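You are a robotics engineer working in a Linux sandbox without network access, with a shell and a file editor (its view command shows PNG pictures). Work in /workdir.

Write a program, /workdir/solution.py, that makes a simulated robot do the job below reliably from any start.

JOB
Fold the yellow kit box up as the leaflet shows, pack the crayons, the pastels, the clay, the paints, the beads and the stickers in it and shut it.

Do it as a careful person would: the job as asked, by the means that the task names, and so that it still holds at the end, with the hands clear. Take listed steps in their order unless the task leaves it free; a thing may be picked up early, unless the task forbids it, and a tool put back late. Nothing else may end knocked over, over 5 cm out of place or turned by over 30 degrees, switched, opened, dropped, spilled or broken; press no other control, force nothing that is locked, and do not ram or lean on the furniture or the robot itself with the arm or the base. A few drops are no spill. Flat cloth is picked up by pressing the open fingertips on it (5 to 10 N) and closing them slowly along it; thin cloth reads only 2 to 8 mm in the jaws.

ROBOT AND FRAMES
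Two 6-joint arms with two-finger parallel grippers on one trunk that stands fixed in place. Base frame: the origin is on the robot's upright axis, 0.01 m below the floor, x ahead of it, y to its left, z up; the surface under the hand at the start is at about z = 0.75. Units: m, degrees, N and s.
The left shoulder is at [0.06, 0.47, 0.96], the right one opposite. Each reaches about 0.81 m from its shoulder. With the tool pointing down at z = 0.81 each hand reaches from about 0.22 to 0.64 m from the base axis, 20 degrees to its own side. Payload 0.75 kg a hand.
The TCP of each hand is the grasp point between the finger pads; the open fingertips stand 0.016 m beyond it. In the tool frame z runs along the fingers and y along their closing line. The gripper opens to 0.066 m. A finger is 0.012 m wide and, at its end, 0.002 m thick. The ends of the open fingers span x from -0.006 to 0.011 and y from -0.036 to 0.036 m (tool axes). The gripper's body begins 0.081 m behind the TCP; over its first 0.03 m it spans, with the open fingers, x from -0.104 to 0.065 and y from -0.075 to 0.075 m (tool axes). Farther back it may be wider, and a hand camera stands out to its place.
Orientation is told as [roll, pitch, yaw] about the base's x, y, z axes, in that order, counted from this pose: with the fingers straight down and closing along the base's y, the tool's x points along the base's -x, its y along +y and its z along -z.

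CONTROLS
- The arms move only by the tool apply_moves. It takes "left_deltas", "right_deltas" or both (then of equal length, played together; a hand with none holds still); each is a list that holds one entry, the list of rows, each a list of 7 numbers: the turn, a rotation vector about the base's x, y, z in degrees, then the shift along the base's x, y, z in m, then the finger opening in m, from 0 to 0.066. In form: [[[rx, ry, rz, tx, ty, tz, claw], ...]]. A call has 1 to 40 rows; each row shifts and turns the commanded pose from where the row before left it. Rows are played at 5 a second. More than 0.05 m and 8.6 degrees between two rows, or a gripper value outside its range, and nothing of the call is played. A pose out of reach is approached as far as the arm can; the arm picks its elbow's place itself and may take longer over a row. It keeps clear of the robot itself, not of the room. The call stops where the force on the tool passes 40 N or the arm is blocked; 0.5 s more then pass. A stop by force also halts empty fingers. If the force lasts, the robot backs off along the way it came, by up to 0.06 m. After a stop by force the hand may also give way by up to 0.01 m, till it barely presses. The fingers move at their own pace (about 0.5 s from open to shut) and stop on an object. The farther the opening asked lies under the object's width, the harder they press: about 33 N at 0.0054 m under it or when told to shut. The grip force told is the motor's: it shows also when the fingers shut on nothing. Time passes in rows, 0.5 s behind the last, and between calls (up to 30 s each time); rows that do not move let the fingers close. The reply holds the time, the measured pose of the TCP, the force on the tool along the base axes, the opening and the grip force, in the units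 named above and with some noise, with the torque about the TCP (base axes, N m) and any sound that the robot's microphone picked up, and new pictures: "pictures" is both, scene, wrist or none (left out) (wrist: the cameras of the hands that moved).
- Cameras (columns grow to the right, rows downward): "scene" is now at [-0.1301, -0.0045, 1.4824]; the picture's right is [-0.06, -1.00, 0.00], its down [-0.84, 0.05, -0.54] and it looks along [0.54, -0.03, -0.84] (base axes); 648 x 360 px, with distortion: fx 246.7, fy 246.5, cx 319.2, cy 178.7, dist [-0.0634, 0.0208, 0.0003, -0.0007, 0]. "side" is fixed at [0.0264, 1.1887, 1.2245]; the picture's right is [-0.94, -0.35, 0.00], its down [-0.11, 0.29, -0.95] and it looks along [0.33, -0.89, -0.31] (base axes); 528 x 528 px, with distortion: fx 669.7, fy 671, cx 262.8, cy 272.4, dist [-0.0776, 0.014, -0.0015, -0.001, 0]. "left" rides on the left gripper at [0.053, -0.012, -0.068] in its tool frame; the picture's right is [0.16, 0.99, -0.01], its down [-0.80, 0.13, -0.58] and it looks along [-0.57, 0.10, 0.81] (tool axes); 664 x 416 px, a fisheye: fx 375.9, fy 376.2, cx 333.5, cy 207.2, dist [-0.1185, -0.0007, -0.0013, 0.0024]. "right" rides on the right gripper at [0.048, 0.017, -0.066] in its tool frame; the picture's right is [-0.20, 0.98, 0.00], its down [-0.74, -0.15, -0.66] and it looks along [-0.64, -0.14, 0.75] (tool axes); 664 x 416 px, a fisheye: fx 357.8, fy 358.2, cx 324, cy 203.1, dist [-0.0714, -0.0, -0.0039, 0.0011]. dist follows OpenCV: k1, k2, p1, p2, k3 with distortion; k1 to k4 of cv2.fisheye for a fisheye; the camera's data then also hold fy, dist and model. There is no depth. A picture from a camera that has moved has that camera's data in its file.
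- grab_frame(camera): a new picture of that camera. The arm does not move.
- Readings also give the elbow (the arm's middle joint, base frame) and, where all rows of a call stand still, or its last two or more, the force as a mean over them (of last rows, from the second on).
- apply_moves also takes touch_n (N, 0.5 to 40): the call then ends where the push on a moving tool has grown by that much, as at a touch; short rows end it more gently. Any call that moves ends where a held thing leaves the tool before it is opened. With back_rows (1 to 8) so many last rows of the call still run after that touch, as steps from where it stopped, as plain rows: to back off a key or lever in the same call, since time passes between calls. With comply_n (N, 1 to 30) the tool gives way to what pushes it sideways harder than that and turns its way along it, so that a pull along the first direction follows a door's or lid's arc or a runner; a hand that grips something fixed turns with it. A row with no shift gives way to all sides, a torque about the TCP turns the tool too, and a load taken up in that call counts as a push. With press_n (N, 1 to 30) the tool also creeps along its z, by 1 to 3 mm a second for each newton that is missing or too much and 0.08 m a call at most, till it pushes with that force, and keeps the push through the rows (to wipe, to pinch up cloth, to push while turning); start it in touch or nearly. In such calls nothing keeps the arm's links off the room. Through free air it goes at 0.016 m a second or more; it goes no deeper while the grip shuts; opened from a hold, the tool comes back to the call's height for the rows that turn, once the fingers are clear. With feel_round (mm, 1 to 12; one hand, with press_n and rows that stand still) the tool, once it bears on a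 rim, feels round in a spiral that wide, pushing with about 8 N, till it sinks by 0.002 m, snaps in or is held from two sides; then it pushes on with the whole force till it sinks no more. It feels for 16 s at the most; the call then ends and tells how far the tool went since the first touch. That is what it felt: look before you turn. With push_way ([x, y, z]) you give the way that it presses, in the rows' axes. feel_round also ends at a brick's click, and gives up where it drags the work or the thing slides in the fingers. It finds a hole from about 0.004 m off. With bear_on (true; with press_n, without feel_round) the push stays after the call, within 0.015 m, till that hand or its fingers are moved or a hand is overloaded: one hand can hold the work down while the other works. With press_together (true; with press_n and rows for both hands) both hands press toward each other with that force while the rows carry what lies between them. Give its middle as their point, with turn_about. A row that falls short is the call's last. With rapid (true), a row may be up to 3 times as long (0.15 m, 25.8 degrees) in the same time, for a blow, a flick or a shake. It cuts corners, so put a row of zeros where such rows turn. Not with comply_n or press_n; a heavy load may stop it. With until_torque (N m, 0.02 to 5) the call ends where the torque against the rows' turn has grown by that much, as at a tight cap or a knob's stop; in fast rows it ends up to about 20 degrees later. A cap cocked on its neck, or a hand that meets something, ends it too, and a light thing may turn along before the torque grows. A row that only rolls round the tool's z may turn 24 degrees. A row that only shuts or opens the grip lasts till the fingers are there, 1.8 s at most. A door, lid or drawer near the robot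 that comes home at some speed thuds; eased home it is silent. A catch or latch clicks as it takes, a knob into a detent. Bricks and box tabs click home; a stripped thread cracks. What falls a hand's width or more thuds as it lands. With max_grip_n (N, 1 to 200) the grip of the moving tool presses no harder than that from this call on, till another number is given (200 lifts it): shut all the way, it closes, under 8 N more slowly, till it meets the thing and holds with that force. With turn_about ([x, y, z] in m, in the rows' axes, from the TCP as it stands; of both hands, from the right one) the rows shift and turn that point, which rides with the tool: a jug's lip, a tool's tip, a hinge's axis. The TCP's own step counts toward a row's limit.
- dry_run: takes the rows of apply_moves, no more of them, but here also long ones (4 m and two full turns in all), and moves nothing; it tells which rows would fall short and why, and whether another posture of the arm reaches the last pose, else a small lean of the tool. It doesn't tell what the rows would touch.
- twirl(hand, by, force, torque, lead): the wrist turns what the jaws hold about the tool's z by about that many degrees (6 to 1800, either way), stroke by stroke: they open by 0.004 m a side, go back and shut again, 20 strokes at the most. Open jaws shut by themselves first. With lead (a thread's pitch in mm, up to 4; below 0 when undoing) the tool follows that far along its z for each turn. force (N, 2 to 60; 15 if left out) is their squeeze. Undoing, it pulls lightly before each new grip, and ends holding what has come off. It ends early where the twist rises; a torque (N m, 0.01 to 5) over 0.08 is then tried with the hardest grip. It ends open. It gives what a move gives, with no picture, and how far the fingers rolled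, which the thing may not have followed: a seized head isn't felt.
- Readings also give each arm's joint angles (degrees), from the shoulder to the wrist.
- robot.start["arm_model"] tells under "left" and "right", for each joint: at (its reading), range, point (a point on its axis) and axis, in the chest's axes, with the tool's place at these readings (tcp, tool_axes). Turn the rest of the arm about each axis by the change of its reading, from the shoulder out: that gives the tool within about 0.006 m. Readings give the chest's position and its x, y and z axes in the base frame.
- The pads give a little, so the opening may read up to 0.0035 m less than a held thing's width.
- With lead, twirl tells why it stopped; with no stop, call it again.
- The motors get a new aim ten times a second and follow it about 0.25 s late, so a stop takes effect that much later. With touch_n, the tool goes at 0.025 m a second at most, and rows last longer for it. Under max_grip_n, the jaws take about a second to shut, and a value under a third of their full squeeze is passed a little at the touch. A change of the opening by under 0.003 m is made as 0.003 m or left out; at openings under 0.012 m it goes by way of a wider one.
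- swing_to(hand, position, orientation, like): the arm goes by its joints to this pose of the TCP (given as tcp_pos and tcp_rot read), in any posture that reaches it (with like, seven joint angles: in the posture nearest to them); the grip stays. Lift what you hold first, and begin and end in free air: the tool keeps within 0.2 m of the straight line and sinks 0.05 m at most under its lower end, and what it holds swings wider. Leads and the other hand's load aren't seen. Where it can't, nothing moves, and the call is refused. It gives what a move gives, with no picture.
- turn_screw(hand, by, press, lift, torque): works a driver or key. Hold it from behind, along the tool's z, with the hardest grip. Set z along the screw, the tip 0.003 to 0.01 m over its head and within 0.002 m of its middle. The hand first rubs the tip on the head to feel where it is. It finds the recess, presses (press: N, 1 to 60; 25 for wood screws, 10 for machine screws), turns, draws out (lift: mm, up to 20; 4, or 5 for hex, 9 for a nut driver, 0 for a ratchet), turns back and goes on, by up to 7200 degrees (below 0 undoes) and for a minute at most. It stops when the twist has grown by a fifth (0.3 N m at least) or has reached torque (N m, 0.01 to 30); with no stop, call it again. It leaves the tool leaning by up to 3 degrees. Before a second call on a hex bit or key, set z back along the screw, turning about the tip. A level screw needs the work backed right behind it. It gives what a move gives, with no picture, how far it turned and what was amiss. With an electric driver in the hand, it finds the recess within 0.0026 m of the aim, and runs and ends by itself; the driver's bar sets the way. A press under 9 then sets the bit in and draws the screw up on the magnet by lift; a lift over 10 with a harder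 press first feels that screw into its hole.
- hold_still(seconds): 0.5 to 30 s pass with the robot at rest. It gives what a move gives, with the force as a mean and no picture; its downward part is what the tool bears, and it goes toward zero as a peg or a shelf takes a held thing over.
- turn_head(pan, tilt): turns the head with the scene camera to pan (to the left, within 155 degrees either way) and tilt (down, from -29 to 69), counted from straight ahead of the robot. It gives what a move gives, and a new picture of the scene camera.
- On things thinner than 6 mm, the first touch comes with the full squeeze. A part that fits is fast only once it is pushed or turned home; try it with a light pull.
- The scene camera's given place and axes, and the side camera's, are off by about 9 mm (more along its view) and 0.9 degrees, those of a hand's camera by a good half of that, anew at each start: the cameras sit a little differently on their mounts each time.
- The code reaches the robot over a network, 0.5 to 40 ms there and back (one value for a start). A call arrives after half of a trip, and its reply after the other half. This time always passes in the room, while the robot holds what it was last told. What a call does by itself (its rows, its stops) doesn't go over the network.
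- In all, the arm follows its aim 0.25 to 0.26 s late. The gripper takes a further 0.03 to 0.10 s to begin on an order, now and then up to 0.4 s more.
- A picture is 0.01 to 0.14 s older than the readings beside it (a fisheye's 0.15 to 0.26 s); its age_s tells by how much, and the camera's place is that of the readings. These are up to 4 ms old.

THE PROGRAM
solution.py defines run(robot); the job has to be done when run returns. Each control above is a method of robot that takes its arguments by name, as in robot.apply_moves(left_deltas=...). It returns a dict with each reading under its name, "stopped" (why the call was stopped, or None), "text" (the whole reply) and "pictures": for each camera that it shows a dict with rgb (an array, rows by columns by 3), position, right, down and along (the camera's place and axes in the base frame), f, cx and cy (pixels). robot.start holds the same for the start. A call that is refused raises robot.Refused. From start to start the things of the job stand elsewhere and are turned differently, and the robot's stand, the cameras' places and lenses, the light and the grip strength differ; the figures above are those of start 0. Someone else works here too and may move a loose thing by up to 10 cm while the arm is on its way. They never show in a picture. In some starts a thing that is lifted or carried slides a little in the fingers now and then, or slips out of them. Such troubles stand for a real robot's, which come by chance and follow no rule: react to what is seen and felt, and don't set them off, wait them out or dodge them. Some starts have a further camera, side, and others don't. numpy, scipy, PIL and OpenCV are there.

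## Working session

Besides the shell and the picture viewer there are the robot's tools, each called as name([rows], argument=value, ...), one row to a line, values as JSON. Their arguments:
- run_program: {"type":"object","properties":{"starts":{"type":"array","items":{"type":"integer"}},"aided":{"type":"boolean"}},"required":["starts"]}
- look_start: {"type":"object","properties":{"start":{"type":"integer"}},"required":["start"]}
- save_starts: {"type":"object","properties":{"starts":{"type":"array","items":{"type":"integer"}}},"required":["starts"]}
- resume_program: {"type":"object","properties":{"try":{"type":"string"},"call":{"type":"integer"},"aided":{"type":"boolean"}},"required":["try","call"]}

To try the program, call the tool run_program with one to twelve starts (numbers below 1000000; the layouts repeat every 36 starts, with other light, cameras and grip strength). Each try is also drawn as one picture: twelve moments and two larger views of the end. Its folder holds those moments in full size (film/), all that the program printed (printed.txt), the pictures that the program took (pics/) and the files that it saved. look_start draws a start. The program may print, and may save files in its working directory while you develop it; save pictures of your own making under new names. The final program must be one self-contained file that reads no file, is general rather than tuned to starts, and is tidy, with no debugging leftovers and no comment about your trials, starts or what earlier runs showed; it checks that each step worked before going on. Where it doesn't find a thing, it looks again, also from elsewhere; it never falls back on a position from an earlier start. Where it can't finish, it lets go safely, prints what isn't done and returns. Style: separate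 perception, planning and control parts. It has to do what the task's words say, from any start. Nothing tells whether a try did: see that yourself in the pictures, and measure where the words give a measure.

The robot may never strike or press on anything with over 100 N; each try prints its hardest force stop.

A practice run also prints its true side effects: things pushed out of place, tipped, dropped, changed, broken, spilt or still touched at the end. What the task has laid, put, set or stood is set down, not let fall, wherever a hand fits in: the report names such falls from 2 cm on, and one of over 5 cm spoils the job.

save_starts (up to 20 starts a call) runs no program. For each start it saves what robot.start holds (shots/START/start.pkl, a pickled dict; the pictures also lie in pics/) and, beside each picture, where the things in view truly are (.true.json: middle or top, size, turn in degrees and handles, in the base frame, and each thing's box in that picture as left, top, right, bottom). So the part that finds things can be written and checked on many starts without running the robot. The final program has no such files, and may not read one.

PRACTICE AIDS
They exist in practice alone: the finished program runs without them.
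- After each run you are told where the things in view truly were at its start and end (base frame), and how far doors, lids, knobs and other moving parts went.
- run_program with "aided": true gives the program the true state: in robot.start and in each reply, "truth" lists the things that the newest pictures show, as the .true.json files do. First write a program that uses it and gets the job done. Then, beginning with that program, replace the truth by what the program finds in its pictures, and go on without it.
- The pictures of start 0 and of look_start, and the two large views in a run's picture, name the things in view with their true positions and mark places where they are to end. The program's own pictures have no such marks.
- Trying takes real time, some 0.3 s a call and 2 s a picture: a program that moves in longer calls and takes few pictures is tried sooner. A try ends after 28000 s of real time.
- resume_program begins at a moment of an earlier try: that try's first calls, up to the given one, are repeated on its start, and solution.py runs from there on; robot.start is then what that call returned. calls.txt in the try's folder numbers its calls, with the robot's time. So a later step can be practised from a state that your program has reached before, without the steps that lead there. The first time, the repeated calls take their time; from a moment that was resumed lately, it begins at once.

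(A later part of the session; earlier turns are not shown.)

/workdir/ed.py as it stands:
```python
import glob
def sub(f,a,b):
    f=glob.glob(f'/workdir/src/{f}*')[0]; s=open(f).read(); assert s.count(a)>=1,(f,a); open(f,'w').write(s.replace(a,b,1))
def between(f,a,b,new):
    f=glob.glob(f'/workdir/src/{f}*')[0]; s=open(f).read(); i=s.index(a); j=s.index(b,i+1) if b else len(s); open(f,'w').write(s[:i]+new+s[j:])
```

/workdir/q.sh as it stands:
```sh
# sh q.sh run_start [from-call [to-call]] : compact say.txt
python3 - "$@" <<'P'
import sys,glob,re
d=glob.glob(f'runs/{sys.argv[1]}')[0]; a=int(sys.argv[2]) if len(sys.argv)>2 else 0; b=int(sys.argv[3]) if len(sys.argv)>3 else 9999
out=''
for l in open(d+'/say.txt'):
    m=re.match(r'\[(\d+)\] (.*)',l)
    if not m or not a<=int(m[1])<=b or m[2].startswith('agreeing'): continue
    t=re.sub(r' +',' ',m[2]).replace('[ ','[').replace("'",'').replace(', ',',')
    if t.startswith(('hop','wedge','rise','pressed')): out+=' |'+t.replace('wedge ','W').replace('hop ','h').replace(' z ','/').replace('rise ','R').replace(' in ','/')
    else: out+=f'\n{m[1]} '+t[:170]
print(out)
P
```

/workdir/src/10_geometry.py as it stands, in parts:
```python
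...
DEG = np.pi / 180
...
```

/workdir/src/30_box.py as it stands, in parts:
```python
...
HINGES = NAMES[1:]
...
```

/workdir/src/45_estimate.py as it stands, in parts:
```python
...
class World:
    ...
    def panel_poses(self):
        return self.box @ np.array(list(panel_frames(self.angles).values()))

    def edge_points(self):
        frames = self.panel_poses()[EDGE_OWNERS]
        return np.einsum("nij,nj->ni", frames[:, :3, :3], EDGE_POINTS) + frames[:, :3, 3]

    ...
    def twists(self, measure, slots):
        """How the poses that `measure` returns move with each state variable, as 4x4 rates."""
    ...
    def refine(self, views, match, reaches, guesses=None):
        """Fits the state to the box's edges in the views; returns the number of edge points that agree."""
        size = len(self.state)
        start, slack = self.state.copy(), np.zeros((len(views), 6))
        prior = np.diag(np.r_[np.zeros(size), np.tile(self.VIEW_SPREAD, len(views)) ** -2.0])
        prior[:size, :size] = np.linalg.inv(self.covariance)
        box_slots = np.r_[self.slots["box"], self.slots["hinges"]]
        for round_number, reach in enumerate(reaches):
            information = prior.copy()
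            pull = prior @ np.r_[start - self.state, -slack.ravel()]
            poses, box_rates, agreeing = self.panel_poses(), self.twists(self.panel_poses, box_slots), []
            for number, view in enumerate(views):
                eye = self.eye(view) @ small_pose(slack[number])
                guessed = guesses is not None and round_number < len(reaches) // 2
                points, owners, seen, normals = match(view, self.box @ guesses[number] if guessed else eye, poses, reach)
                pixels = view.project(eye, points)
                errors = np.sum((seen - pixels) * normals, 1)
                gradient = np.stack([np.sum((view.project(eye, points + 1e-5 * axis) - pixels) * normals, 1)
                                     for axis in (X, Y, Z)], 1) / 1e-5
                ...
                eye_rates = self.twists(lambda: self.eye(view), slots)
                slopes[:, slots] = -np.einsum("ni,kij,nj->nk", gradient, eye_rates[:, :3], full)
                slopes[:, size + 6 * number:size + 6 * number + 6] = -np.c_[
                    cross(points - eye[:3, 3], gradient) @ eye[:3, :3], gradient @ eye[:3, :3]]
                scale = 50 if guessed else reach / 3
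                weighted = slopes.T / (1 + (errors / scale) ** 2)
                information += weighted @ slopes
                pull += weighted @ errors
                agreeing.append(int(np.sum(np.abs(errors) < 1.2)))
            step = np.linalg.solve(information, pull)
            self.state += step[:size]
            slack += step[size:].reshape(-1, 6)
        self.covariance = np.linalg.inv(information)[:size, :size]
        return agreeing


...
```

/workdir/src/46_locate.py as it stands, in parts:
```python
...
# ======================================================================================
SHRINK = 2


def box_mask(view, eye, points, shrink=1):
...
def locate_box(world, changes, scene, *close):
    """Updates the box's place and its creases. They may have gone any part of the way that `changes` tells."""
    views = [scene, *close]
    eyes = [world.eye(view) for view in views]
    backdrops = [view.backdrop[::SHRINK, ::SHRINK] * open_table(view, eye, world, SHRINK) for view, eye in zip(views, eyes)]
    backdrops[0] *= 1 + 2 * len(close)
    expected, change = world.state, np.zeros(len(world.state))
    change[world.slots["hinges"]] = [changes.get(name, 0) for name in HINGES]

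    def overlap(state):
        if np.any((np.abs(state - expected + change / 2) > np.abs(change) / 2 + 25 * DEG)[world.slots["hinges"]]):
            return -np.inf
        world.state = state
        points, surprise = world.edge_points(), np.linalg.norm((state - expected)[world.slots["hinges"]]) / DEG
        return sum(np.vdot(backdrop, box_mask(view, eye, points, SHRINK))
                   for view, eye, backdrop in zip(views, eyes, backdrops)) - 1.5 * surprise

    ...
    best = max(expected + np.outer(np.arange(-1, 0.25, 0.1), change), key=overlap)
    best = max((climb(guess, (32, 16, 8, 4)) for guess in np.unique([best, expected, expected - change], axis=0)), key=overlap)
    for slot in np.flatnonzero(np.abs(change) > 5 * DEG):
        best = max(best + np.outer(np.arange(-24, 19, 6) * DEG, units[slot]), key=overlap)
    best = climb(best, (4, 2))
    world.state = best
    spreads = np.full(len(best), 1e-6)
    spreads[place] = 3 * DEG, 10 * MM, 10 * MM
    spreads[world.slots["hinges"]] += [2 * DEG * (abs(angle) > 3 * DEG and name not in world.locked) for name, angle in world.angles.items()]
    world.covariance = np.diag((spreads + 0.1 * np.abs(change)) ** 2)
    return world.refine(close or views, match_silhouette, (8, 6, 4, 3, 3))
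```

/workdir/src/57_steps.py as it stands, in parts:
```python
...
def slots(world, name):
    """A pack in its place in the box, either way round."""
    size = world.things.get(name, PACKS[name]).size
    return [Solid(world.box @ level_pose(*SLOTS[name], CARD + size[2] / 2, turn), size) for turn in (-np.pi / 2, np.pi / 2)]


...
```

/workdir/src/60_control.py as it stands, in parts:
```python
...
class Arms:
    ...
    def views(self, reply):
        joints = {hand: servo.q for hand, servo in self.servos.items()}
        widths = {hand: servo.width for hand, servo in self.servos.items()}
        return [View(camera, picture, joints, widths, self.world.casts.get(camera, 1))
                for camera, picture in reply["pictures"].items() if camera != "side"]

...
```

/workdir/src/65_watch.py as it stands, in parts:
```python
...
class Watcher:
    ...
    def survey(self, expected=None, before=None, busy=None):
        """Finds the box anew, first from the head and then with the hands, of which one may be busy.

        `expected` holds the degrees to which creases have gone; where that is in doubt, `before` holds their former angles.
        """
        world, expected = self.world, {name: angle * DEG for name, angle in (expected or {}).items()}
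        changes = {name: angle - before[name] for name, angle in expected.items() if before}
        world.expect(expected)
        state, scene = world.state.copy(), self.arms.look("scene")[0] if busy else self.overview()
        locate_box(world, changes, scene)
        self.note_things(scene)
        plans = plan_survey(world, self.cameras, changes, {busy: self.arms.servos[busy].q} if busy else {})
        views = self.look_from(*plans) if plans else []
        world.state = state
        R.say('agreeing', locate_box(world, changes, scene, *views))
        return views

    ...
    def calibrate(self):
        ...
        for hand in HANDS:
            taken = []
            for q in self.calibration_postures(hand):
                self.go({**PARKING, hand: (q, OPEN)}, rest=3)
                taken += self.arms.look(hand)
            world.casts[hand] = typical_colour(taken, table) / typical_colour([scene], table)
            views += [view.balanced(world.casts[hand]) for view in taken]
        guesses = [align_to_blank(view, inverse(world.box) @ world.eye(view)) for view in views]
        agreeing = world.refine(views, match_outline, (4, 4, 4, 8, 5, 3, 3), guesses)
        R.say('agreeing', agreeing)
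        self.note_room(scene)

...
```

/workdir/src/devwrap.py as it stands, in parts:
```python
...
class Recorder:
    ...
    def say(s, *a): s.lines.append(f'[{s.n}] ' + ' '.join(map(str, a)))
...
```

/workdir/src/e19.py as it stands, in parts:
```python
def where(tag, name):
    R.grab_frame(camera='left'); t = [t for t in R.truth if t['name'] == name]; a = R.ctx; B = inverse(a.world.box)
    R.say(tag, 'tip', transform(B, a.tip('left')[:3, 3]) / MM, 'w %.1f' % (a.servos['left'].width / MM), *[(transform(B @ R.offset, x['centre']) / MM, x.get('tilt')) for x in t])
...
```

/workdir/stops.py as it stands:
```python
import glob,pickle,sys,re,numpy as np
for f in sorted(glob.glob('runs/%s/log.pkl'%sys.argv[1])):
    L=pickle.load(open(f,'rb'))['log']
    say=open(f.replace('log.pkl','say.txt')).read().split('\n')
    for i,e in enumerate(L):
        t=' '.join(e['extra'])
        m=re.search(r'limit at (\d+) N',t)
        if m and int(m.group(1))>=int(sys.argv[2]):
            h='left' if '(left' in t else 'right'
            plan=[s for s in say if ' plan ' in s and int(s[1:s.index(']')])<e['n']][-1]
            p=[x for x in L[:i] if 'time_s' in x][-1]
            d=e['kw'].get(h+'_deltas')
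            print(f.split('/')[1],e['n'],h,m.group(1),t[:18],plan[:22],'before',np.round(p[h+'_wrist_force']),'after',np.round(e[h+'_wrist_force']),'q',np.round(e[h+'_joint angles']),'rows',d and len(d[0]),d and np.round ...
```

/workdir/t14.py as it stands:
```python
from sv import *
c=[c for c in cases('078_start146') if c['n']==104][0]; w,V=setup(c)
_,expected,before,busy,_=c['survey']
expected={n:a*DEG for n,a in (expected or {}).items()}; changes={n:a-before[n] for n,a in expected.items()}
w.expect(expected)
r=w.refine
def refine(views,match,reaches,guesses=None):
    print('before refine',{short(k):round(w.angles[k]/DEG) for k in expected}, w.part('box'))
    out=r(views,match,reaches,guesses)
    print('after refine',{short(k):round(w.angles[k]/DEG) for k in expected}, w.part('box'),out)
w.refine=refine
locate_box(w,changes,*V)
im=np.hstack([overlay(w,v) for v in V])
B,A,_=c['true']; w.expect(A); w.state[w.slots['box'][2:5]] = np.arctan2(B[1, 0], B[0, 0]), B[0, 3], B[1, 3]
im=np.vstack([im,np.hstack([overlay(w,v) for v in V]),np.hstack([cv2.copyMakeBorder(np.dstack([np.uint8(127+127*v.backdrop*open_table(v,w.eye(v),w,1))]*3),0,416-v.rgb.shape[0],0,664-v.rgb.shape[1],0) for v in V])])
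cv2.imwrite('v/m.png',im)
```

```bash
cd /workdir && python3 - <<'E'
from ed import *
sub('46','''    def overlap(state):
        if np.any((np.abs(state - expected + change / 2) > np.abs(change) / 2 + 25 * DEG)[world.slots["hinges"]]):
            return -np.inf
        world.state = state
        points, surprise = world.edge_points(), np.linalg.norm((state - expected)[world.slots["hinges"]]) / DEG
''','''    def overlap(state):
        if np.any((state < least) | (state > most)):
            return -np.inf
        world.state = state
        points, surprise = world.edge_points(), np.linalg.norm((state - expected)[hinges]) / DEG
''')
sub('46','''    expected, change = world.state, np.zeros(len(world.state))
    change[world.slots["hinges"]] = [changes.get(name, 0) for name in HINGES]
''','''    expected, hinges = world.state, world.slots["hinges"]
    change, leeway = np.zeros(len(expected)), np.full(len(expected), np.inf)
    change[hinges], leeway[hinges] = [changes.get(name, 0) for name in HINGES], 25 * DEG
    least = expected - np.maximum(change, 0) - leeway
    most = expected - np.minimum(change, 0) + np.where(change > 30 * DEG, OVERBEND, leeway)
''')
sub('46','''SHRINK = 2
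''','''SHRINK = 2
OVERBEND = 7 * DEG  # how much farther than expected a crease may stay folded
''')
sub('46','''    spreads[world.slots["hinges"]] += [''','''    spreads[hinges] += [''')
sub('46','''    return world.refine(close or views, match_silhouette, (8, 6, 4, 3, 3))
''','''    world.refine(close or views, match_silhouette, (8, 6, 4, 3, 3))
    world.state = np.clip(world.state, least, most)
''')
sub('65',"R.say('agreeing', locate_box(world, changes, scene, *views))","locate_box(world, changes, scene, *views)")
sub('65',"""        agreeing = world.refine(views, match_outline, (4, 4, 4, 8, 5, 3, 3), guesses)
        R.say('agreeing', agreeing)
""","""        world.refine(views, match_outline, (4, 4, 4, 8, 5, 3, 3), guesses)
""")
sub('45','''"""Fits the state to the box's edges in the views; returns the number of edge points that agree."""''','''"""Fits the state to the box's edges in the views."""''')
sub('45',"poses, box_rates, agreeing = self.panel_poses(), self.twists(self.panel_poses, box_slots), []","poses, box_rates = self.panel_poses(), self.twists(self.panel_poses, box_slots)")
sub('45',"                agreeing.append(int(np.sum(np.abs(errors) < 1.2)))\n","")
sub('45',"        return agreeing\n","")
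E
python3 t14.py; sh q.sh 078_start161 130 330 | cut -c1-220; sh q.sh 078_start149 130 260| cut -c1-220; python3 stops.py '078*' 30
```

```text
before refine {'rs': 86, 'rfe': -11, 'rbe': -15} [-0.0001 -0.      3.2645  0.4059  0.1147  0.7384]
after refine {'rs': 87, 'rfe': -9, 'rbe': -13} [-0.0001 -0.      3.2744  0.4038  0.1146  0.7384] None

143 seen err 0.3 0.5 -0.0 lfe=82/80
143 == mark e t 326.6
143 plan front_rai l 1.78 [0.025,0,1] r 0.56 [0.04,0.04,38,50,180] |hop! 1.9 |h-0.8/-0.7 |W-2.0/0.7 |R7.1/-1.8 |h1.1/-1.2 |W-0.1/-0.2
175 seen err 1.9 1.1 -0.3 fw=36/35 wt=43/46 iw=3/0
175 == mark f1 t 406.2
175 plan front_loc l 0.12 [10,1] r 0.34 [0.0,0.06,28,50,180] |hop! 2.1 |pressed -4.3
188 ! stopped in row 16 (right hand): FORCE at 40 N (the readings are from a
188 FAILED stopped in row 16 (right hand): the force on the tool passed its limit at 40 N (
195 seen err 2.7 0.8 -0.2 fw=89/90 wt=74/78 iw=101/101 rs=90/89 rfe=89/nan ls=87/89 lfe=90/90
195 plan front_loc l 0.13 [10,1] r 0.34 [0.0,0.06,28,50,180] |hop! -2.9
206 ! heard: click,click |pressed -12.6
208 ! stopped in row 2 (right hand): FORCE at 43 N (the readings are from af
208 FAILED stopped in row 2 (right hand): the force on the tool passed its limit at 43 N (t
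215 seen err 2.0 1.0 -0.1 fw=88/90 wt=80/81 iw=101/98 rs=89/89 rfe=89/90 ls=88/nan lfe=87/90
215 plan front_loc l 0.14 [10,1] r 0.34 [0.0,0.06,28,50,180] |hop! 0.5 |pressed -13.8
235 ! stopped in row 2 (right hand): FORCE at 40 N (the readings are from af
235 FAILED stopped in row 2 (right hand): the force on the tool passed its limit at 40 N (t
242 seen err 1.7 0.9 -0.2 fw=89/89 wt=79/84 iw=101/95 rs=89/89 rfe=89/90 ls=89/nan lfe=87/90
242 plan front_loc l 0.14 [10,1] r 0.34 [0.0,0.06,28,50,180] |hop! -2.8 |pressed -14.4
256 ! stopped in row 2 (right hand): FORCE at 40 N (the readings are from af
256 FAILED stopped in row 2 (right hand): the force on the tool passed its limit at 40 N (t
263 seen err 1.6 1.1 -0.2 fw=89/89 wt=80/84 iw=100/95 rs=89/89 rfe=90/90 ls=89/nan lfe=90/90
268 seen err 1.1 1.3 -0.2 fw=90/nan wt=80/84 iw=100/95 rs=89/89 rfe=90/90 ls=89/89 lfe=90/nan
268 == mark f2 t 640.5
268 plan ear_foldi r 0.34 [left back ear,10,0,-1] l 0.84 [0.03,30,1] |hop! -1.5
287 seen err 1.3 1.7 -0.1 lbe=91/87
287 plan ear_foldi r 0.79 [right back ear,30,40,-1] l 0.89 [0.04,30,1] |hop! -0.2
302 seen err 1.4 1.2 0.3 rbe=94/nan
302 == mark b t 733.2
302 plan dragging l 0.05 [right side,-0.05,0,-1] |hop! -1.9
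317 seen err 1.1 -0.1 -0.6
317 plan flap_fold r 0.19 [lid flap,-0.05,-20,-1,20] l 0.61 [0.0,0.17,28,25,0] |hop! -2.5 |h-0.5/1.3 |W2.6/0.8 |R3.0/2.5

143 seen err 0.7 -0.5 -0.2 rfe=85/82
143 == mark e t 316.5
143 plan front_rai l 1.51 [0,0,1] r 0.46 [0.0,0.04,28,25,180] |hop! 2.1 |h-0.7/-0.5 |W-0.3/0.8 |R9.6/-0.0 |h-2.5/-0.6 |W0.0/1.0
167 ! stopped in row 5 (right hand): FORCE at 40 N (the readings are from af
167 FAILED stopped in row 5 (right hand): the force on the tool passed its limit at 40 N (t
174 seen err 0.1 -0.9 0.1 fw=34/32 wt=48/50 iw=3/1
174 plan front_rai l 0.22 [-0.025,0,1] r 0.28 [0.04,0.04,15,-25,180] |hop! -2.1
192 seen err 1.2 -0.2 -0.1 fw=34/32 wt=54/57 iw=3/0
192 == mark f1 t 434.5
192 plan front_loc l 0.28 [-10,1] r 0.24 [0.04,0.06,15,-25,180] |hop! -1.4 |pressed -6.5
206 ! heard: click,click
217 seen err -0.8 0.5 0.2 fw=89/90 wt=80/82 iw=100/97 rs=89/90 rfe=90/90 ls=91/nan lfe=85/90
222 seen err 2.6 0.5 0.1 fw=90/90 wt=80/82 iw=100/97 rs=89/90 rfe=90/nan ls=89/90 lfe=90/90
222 == mark f2 t 505.5
222 plan ear_foldi r 0.77 [right back ear,30,60,-1] l 0.78 [0.0,-0.01,28,-25,180] |hop! -4.2
244 seen err 2.9 1.0 0.4 rbe=98/nan
244 plan dragging l 0.04 [right side,-0.05,0,-1] |hop! -3.5
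257 seen err 1.7 0.2 -0.3
257 plan ear_foldi r 0.34 [left back ear,20,0,-1] l 1.29 [0.03,30,1] |hop! 0.3
078_start149 167 right 40 stopped in row 5 ( [143] plan front_rai l before [ 0. -7. 26.] after [4. 3. 1.] q [ 43.  51.   0.  74.  29.  36. 127.] rows None None
078_start161 188 right 40 stopped in row 16  [175] plan front_loc l before [-0. -1. 25.] after [ 1. -1.  4.] q [40. 44.  0. 87. 35. 41. 93.] rows None None
078_start161 208 right 43 stopped in row 2 ( [195] plan front_loc l before [-0. -3. 26.] after [-0.  1.  3.] q [40. 44.  0. 87. 35. 41. 94.] rows None None
078_start161 235 right 40 stopped in row 2 ( [215] plan front_loc l before [ 0. -2. 24.] after [ 1. -0.  4.] q [40. 44.  0. 87. 35. 41. 93.] rows None None
078_start161 256 right 40 stopped in row 2 ( [242] plan front_loc l before [ 0. -3. 24.] after [-1. -3.  2.] q [40. 44.  0. 87. 34. 41. 94.] rows None None
078_start161 429 right 40 stopped in row 11  [401] plan flap_fold r before [-15.  -4.   2.] after [ 8.  3. -6.] q [ 24.  36.   0. 104.  61.  48.  32.] rows 13 [7. 5. 8.]
```

```bash
cd /workdir && cat src/60_control.py; cat src/20_arm.py
```

```text
# ======================================================================================
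# Control
# ======================================================================================
Row = namedtuple("Row", "q width load heading", defaults=(None,))


class Servo:
    """Leads one soft arm's command by its sag and its friction, so that the joints arrive where they should."""

    def __init__(self, kinematics, reply):
        self.kinematics = kinematics
        self.read(reply)
        self.target = Row(self.q, OPEN, NO_LOAD)
        self.lean, self.bias = np.zeros(6), np.zeros(6)
        self.command = kinematics.forward(self.aim(self.q) + START_LEAD)

    def read(self, reply):
        self.q = self.kinematics.read_joints(reply)
        self.width = reply[self.kinematics.hand + "_width"]
        self.force = np.array(reply[self.kinematics.hand + "_wrist_force"])

    def aim(self, q):
        load = self.kinematics.gravity_load(q)
        return q - SAG_PER_LOAD * load + self.lean * (FRICTION + FRICTION_PER_LOAD * np.abs(load)) + self.bias

    def loaded(self, row):
        return row.q + self.kinematics.deflection(row.q, row.load)

    def advance(self, row):
        """The robot's row of seven numbers that leads on to this target."""
        loaded = self.loaded(row)
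        if row.heading is None:
            change = (loaded - self.loaded(self.target)) / (0.04 * DEG) + (loaded - row.q) / (0.5 * DEG)
        else:
            change = 0.25 * np.sign(self.kinematics.solve(pose(MM * row.heading) @ self.kinematics.forward(row.q), row.q) - row.q)
        self.lean = np.clip(self.lean + change, -1, 1)
        self.bias *= np.exp(-np.abs(row.q - self.target.q)[:5].max() / (40 * DEG))
        command = self.kinematics.forward(self.aim(loaded))
        turn = rotation_vector(command[:3, :3] @ self.command[:3, :3].T) / DEG
        deltas = np.r_[turn, command[:3, 3] - self.command[:3, 3], row.width]
        self.target, self.command = row, command
        return deltas

    def pieces(self, deltas):
        """Into how many rows each row has to be cut. A hand that already presses hard goes on in small steps."""
        deeper = -deltas[:, 3:6] @ unit(self.force) if np.linalg.norm(self.force) > 20 else 0 * deltas[:, 0]
        sizes = np.linalg.norm(deltas[:, :3], axis=1) / 8.5, np.linalg.norm(deltas[:, 3:6], axis=1) / 0.049, deeper / (3 * MM)
        return np.maximum(np.ceil(np.max(sizes, 0)), 1).astype(int)

    def correct(self):
        """Learns from where the joints came to rest in free air."""
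        error = self.target.q - self.q
        off = np.abs(error) > DEG * np.array([0.08, 0.08, 0.12, 0.2, 0.2, 0.5])
        self.bias += np.clip(error, -DEG, DEG) * off * np.where(error * self.lean > 0, 0.8, 0.3)
        self.lean = np.sign(error) * off

    def recover(self):
        """After a stop the robot has put its command back to where the arm stands."""
        self.target = Row(self.q, self.target.width, NO_LOAD)
        self.lean, self.bias = np.zeros(6), np.zeros(6)
        self.command = self.kinematics.forward(self.aim(self.q))


class Arms:
    """Moves the fingertips of both hands along true paths and takes pictures."""

    def __init__(self, robot, world):
        self.robot, self.world = robot, world
        self.servos = {hand: Servo(world.kinematics[hand], robot.start) for hand in HANDS}
        self.offsets, self.clicks = dict.fromkeys(HANDS, 0 * Z), 0

    def tip(self, hand):
        return self.world.tip(hand, self.servos[hand].q)

    def target(self, hand):
        return self.world.tip(hand, self.servos[hand].target.q)

    def miss(self, hand):
        return self.tip(hand)[:3, 3] - self.target(hand)[:3, 3]

    def lower_finger(self, hand):
        tip, width = self.tip(hand), self.servos[hand].width
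        return tip[:3, 3] - np.sign(tip[2, 1]) * tip[:3, 1] * width / 2

    def views(self, reply):
        joints = {hand: servo.q for hand, servo in self.servos.items()}
        widths = {hand: servo.width for hand, servo in self.servos.items()}
        return [View(camera, picture, joints, widths, self.world.casts.get(camera, 1))
                for camera, picture in reply["pictures"].items() if camera != "side"]

    def look(self, *cameras):
        return [view for camera in cameras for view in self.views(self.robot.grab_frame(camera=camera))]

    def note(self, reply):
        """Takes in the readings of a reply; raises if the robot stopped."""
        self.clicks += reply["text"].count("click")
        for servo in self.servos.values():
            servo.read(reply)
            if reply["stopped"]:
                servo.recover()
        if reply["stopped"]:
            raise (Slip if "left the tool" in reply["stopped"] else Failure)(reply["stopped"])
        return reply

    def wait(self, seconds):
        self.note(self.robot.hold_still(seconds=seconds))

    def play(self, rows, rest=0, carrying=False, **options):
        """Plays equally long lists of rows, one for each hand that moves. A slip ends them only if `carrying`."""
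        rows = {hand: part + part[-1:] * rest for hand, part in rows.items()}
        deltas = np.array([[self.servos[hand].advance(row) for row in part] for hand, part in rows.items()])
        pieces = np.max([self.servos[hand].pieces(part) for hand, part in zip(rows, deltas)], 0)
        deltas[..., :6] /= pieces[None, :, None]
        deltas = np.round(np.repeat(deltas, pieces, 1), 9)
        both = {hand: rows.get(hand, [servo.target] * len(pieces)) for hand, servo in self.servos.items()}
        for first in range(0, deltas.shape[1], 40):
            lists = {hand + "_deltas": [part[first:first + 40].tolist()] for hand, part in zip(rows, deltas)}
            try:
                self.note(self.robot.apply_moves(**lists, **options))
            except Slip as stop:
                if carrying:
                    raise
                played = first + int(re.findall(r"row (\d+)", f"{stop} row 40")[0])
                done = min(np.searchsorted(np.cumsum(pieces), played), len(pieces) - 1)
                return self.play({hand: part[done:] for hand, part in both.items()}, carrying=len(pieces) == 1, **options)

    def move(self, paths, rest=0, **options):
        """Follows straight lines through waypoints; the hands reach their n-th waypoints together."""
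        rows = {hand: [self.servos[hand].target] for hand in paths}
        for leg in zip(*([shifted(goal, self.offsets[hand]) for goal in path] for hand, path in paths.items())):
            starts = [self.world.tip(hand, rows[hand][-1].q) for hand in paths]
            count = 1
            for start, goal in zip(starts, leg):
                distance, angle = separation(start, goal.tip)
                count = max(count, int(np.ceil(max(distance / goal.pace, angle / min(7 * DEG, 8 * goal.pace)) - 0.2)))
            for hand, start, goal in zip(paths, starts, leg):
                before = rows[hand][-1]
                for share in np.arange(1, count + 1) / count:
                    q = self.world.joints_for(hand, blend(start, goal.tip, share), rows[hand][-1].q)
                    if q[2] < KINK + DEG or np.any(q < JOINT_RANGE[0]) or np.any(q > JOINT_RANGE[1]):
                        raise Failure(f"the {hand} hand cannot reach its way")
                    rows[hand].append(Row(q, before.width + share * (goal.width - before.width),
                                          before.load + share * (goal.load - before.load), goal.heading))
        self.play({hand: part[1:] for hand, part in rows.items()}, rest, **options)

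    def land(self, goals):
        """Lets the hands sink under their waypoints' loads till they bear; later moves keep to the height found."""
        self.offsets.update({hand: self.offsets[hand] * [1, 1, 0] + LANDING * Z for hand in goals})
        for _ in range(8):
            if not goals:
                return
            self.move({hand: [goal] for hand, goal in goals.items()}, rest=1)
            for hand in goals:
                self.offsets[hand] = self.offsets[hand] + self.miss(hand) * Z
            goals = {hand: goal for hand, goal in goals.items() if abs(self.miss(hand)[2]) > 0.5 * MM}

    def swing(self, goals, rest=0, carrying=False):
        """Moves by the joints through free air; `goals` holds joint angles and an opening for a hand."""
        self.offsets.update(dict.fromkeys(goals, 0 * Z))
        before = {hand: self.servos[hand].target[:2] for hand in HANDS}
        rows = {hand: [] for hand in HANDS}
        for station in Room(self.world).route(before, goals):
            count = 0
            for hand in HANDS:
                tips = [self.world.tip(hand, q) for q in np.linspace(before[hand][0], station[hand][0], 9)]
                distance, angle = 8 * np.max([separation(a, b) for a, b in zip(tips, tips[1:])], 0)
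                count = max(count, int(np.ceil(max(distance / 0.042, angle / (8 * DEG), 1e-3))))
            for hand in HANDS:
                rows[hand] += [Row(q, station[hand][1], NO_LOAD)
                               for q in np.linspace(before[hand][0], station[hand][0], count + 1)[1:]]
            before = station
        self.play({hand: rows[hand] for hand in goals}, rest, carrying)

    def station(self, hand, waypoint):
        return self.world.joints_for(hand, waypoint.tip), waypoint.width

    def first_stations(self, *plans):
        return {plan.hand: self.station(plan.hand, plan.stroke["approach"][0]) for plan in plans}

    def back_off(self):
        """After a stop: both hands let go and rise, the higher one first."""
        room = Room(self.world)
        for hand in sorted(HANDS, key=lambda hand: -self.tip(hand)[2, 3]):
            servo = self.servos[hand]
            rows = [Row(q, min(servo.width + 0.016, OPEN), NO_LOAD)
                    for q in np.linspace(servo.q, room.lifted(hand, servo.q, 0.07, 0), 8)]
            with suppress(Failure):
                self.play({hand: rows[:1] * 2 + rows}, max_grip_n=200)

    def settle(self, *hands, within=1.5 * MM):
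        """Works off what is left of the hands' errors in free air."""
        for _ in range(4):
            off = [hand for hand in hands if np.linalg.norm(self.miss(hand)) > within]
            if not off:
                return
            for hand in off:
                self.servos[hand].correct()
            self.play({hand: [self.servos[hand].target] for hand in off}, rest=1)


# ======================================================================================
# Model of the arms
# ======================================================================================
OPEN = 0.066
TOOL_DOWN = np.diag([-1.0, 1.0, -1.0])
TIP = pose((0.0027, 0, 0.016))  # middle of the fingertips in the tool frame
UPPER_ARM = np.array([0.05955, 0, 0.3])
KINK = np.arctan2(UPPER_ARM[0], UPPER_ARM[2])
FOREARM = 0.3
WRIST_TO_TCP = 0.1997
JOINT_RANGE = DEG * np.array([[-175, -104, 2, -175, -105, -175], [175, 70, 178, 175, 126, 175]])
JOINT_STIFFNESS = np.array([43.0, 265, 227, 78, 37, 10.4])  # N m / rad
SAG_PER_LOAD = DEG * np.array([0, 2.57, 1.70, 3.59, 3.22, 0])
FRICTION = DEG * np.array([0.06, -0.06, 0.11, 0.15, 0.17, 0.18])
FRICTION_PER_LOAD = DEG * np.array([0, 2.01, 0.79, 1.72, 1.07, 0])
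START_LEAD = DEG * np.array([0, 0.22, 0.05, 0, 0, 0])
BASE_PLATE = Solid(pose((-0.015, 0, 0.8)), np.array([0.4, 1.2, 0.07]))


class Kinematics:
    """The nominal chain of one arm, as its readings have it."""

    def __init__(self, hand):
        self.hand = hand
        self.mirror = -1 if hand == "left" else 1
        self.shoulder = np.array([0.06, -0.47 * self.mirror, 0.96])

    def chain(self, q):
        """The TCP's pose, and a point and the direction of each joint's axis."""
        frames = [rotation(Z * q[0])]
        for axis, angle in zip((Y, Y, Z, Y, Z), q[1:]):
            frames.append(frames[-1] @ rotation(axis * angle))
        elbow = self.shoulder + frames[1] @ UPPER_ARM
        wrist = elbow + frames[2][:, 2] * FOREARM
        points = np.array([self.shoulder, self.shoulder, elbow, wrist, wrist, wrist])
        axes = np.array([frame[:, column] for frame, column in zip(frames, (2, 1, 1, 2, 1, 2))])
        return pose(wrist + frames[5][:, 2] * WRIST_TO_TCP, frames[5]), points, axes

    def forward(self, q):
        return self.chain(q)[0]

    def solve(self, tcp, near=None):
        """Joint angles for one or many TCP poses; out of reach, the arm points straight at the pose."""
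        x, y, z = (tcp[..., :3, 3] - tcp[..., :3, 2] * WRIST_TO_TCP - self.shoulder).T
        upper = np.linalg.norm(UPPER_ARM)
        cosine = np.clip((x * x + y * y + z * z - upper ** 2 - FOREARM ** 2) / (2 * upper * FOREARM), -1, 1)
        bend, waist = np.arccos(cosine), np.arctan2(y, x)
        lift = np.arctan2(np.hypot(x, y), z) - KINK - np.arctan2(FOREARM * np.sin(bend), upper + FOREARM * cosine)
        level = (tcp[..., 0, :3] + 1j * tcp[..., 1, :3]).T * np.exp(-1j * waist)
        upright = (tcp[..., 2, :3].T + 1j * level.real) * np.exp(-1j * (lift + bend + KINK))
        q = np.array([waist, lift, bend + KINK, np.arctan2(level[2].imag, upright[2].imag),
                      np.arccos(np.clip(upright[2].real, -1, 1)), np.arctan2(upright[1].real, -upright[0].real)]).T
        if near is None:
            return q
        flipped = q * [1, 1, 1, 1, -1, 1] + [0, 0, 0, np.pi, 0, np.pi]
        return min((near + wrap(option - near) for option in (q, flipped)), key=lambda o: np.abs(o - near).sum())

    def elbows(self, joints):
        return self.shoulder + Rotation.from_euler("ZY", joints[:, :2]).apply(UPPER_ARM)

    def read_tcp(self, reply):
        axes = Rotation.from_euler("xyz", reply[self.hand + "_tcp_rot"], degrees=True).as_matrix()
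        return pose(reply[self.hand + "_tcp_pos"], axes @ TOOL_DOWN)

    def read_joints(self, reply):
        """The joint readings, sharpened by the finer reading of the TCP."""
        signs = [self.mirror, 1, 1, self.mirror, 1, self.mirror]
        coarse = DEG * np.array(reply[self.hand + "_joint angles"])[[0, 1, 3, 4, 5, 6]] * signs
        return self.solve(self.read_tcp(reply), coarse)

    def gravity_load(self, q):
        """The arm's own weight on each joint, as a lever in metres."""
        tcp, points, axes = self.chain(q)
        hand = 0.0784 * tcp[:3, 2] - 0.0026 * tcp[:3, 0]
        forearm = hand + points[3] - points[2]
        upper = points[2] - points[1]
        whole = forearm + 0.783 * upper - 0.111 * cross(axes[1], upper)
        levers = np.array([whole, whole, forearm, hand, hand, hand])
        return axes[:, 1] * levers[:, 0] - axes[:, 0] * levers[:, 1]

    def deflection(self, q, load):
        """How far the joints' aims must lead for the hand to exert a force and a torque at its tip."""
        tcp, points, axes = self.chain(q)
        return np.c_[cross(axes, (tcp @ TIP)[:3, 3] - points), axes] @ load / JOINT_STIFFNESS


def finger_section(height, width):
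    """Corners of the finger on the tool's +y side at a height above its tip."""
    near, far = 0.00764 + 0.204 * height, -0.00218 - 0.356 * height
    inner, outer = width / 2 + 0.0974 * height, width / 2 + 0.00174 + 0.427 * min(height, 0.058)
    return np.array([[x, y, 0.016 - height] for x, y in ((near, outer), (near, inner), (far, inner), (far, outer))])


FINGER = MM * np.array([(2.4, 2, 12, 5), (1.6, 4.5, 2, 8), (6, 8, -12, 8), (-5, 8, -12, 8), (9, 12, -27, 10),
                        (-11, 12, -27, 10), (12, 16, -44, 13), (-15, 16, -44, 13)])
FINGER_SPHERES = 2 * len(FINGER)
BODY = MM * np.array([(x, y, -80, 19) for x in (-11, 13) for y in (-60, -30, 0, 30, 60)]
                     + [(-5, 0, -112, 36), (-5, 0, -152, 36), (0, 0, -200, 45), (-50, 0, -120, 20), (-82, 0, -108, 29)])
FINGER_EDGES = np.concatenate([finger_section(height, 0) - TIP[:3, 3] for height in np.arange(0, 0.06, MM)])


def hand_spheres(widths, mount):
    """For each opening, spheres around the fingers, the gripper's body and its camera, in the tool frame."""
    shut = np.r_[FINGER, FINGER * [1, -1, 1, 1], BODY, [[*(mount[:3, 3] - 0.008 * mount[:3, 2]), 0.017]]]
    spheres = np.tile(shut, (len(widths), 1, 1))
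    spheres[:, :FINGER_SPHERES, 1] += np.outer(widths, np.repeat([0.5, -0.5], len(FINGER)))
    return spheres
```

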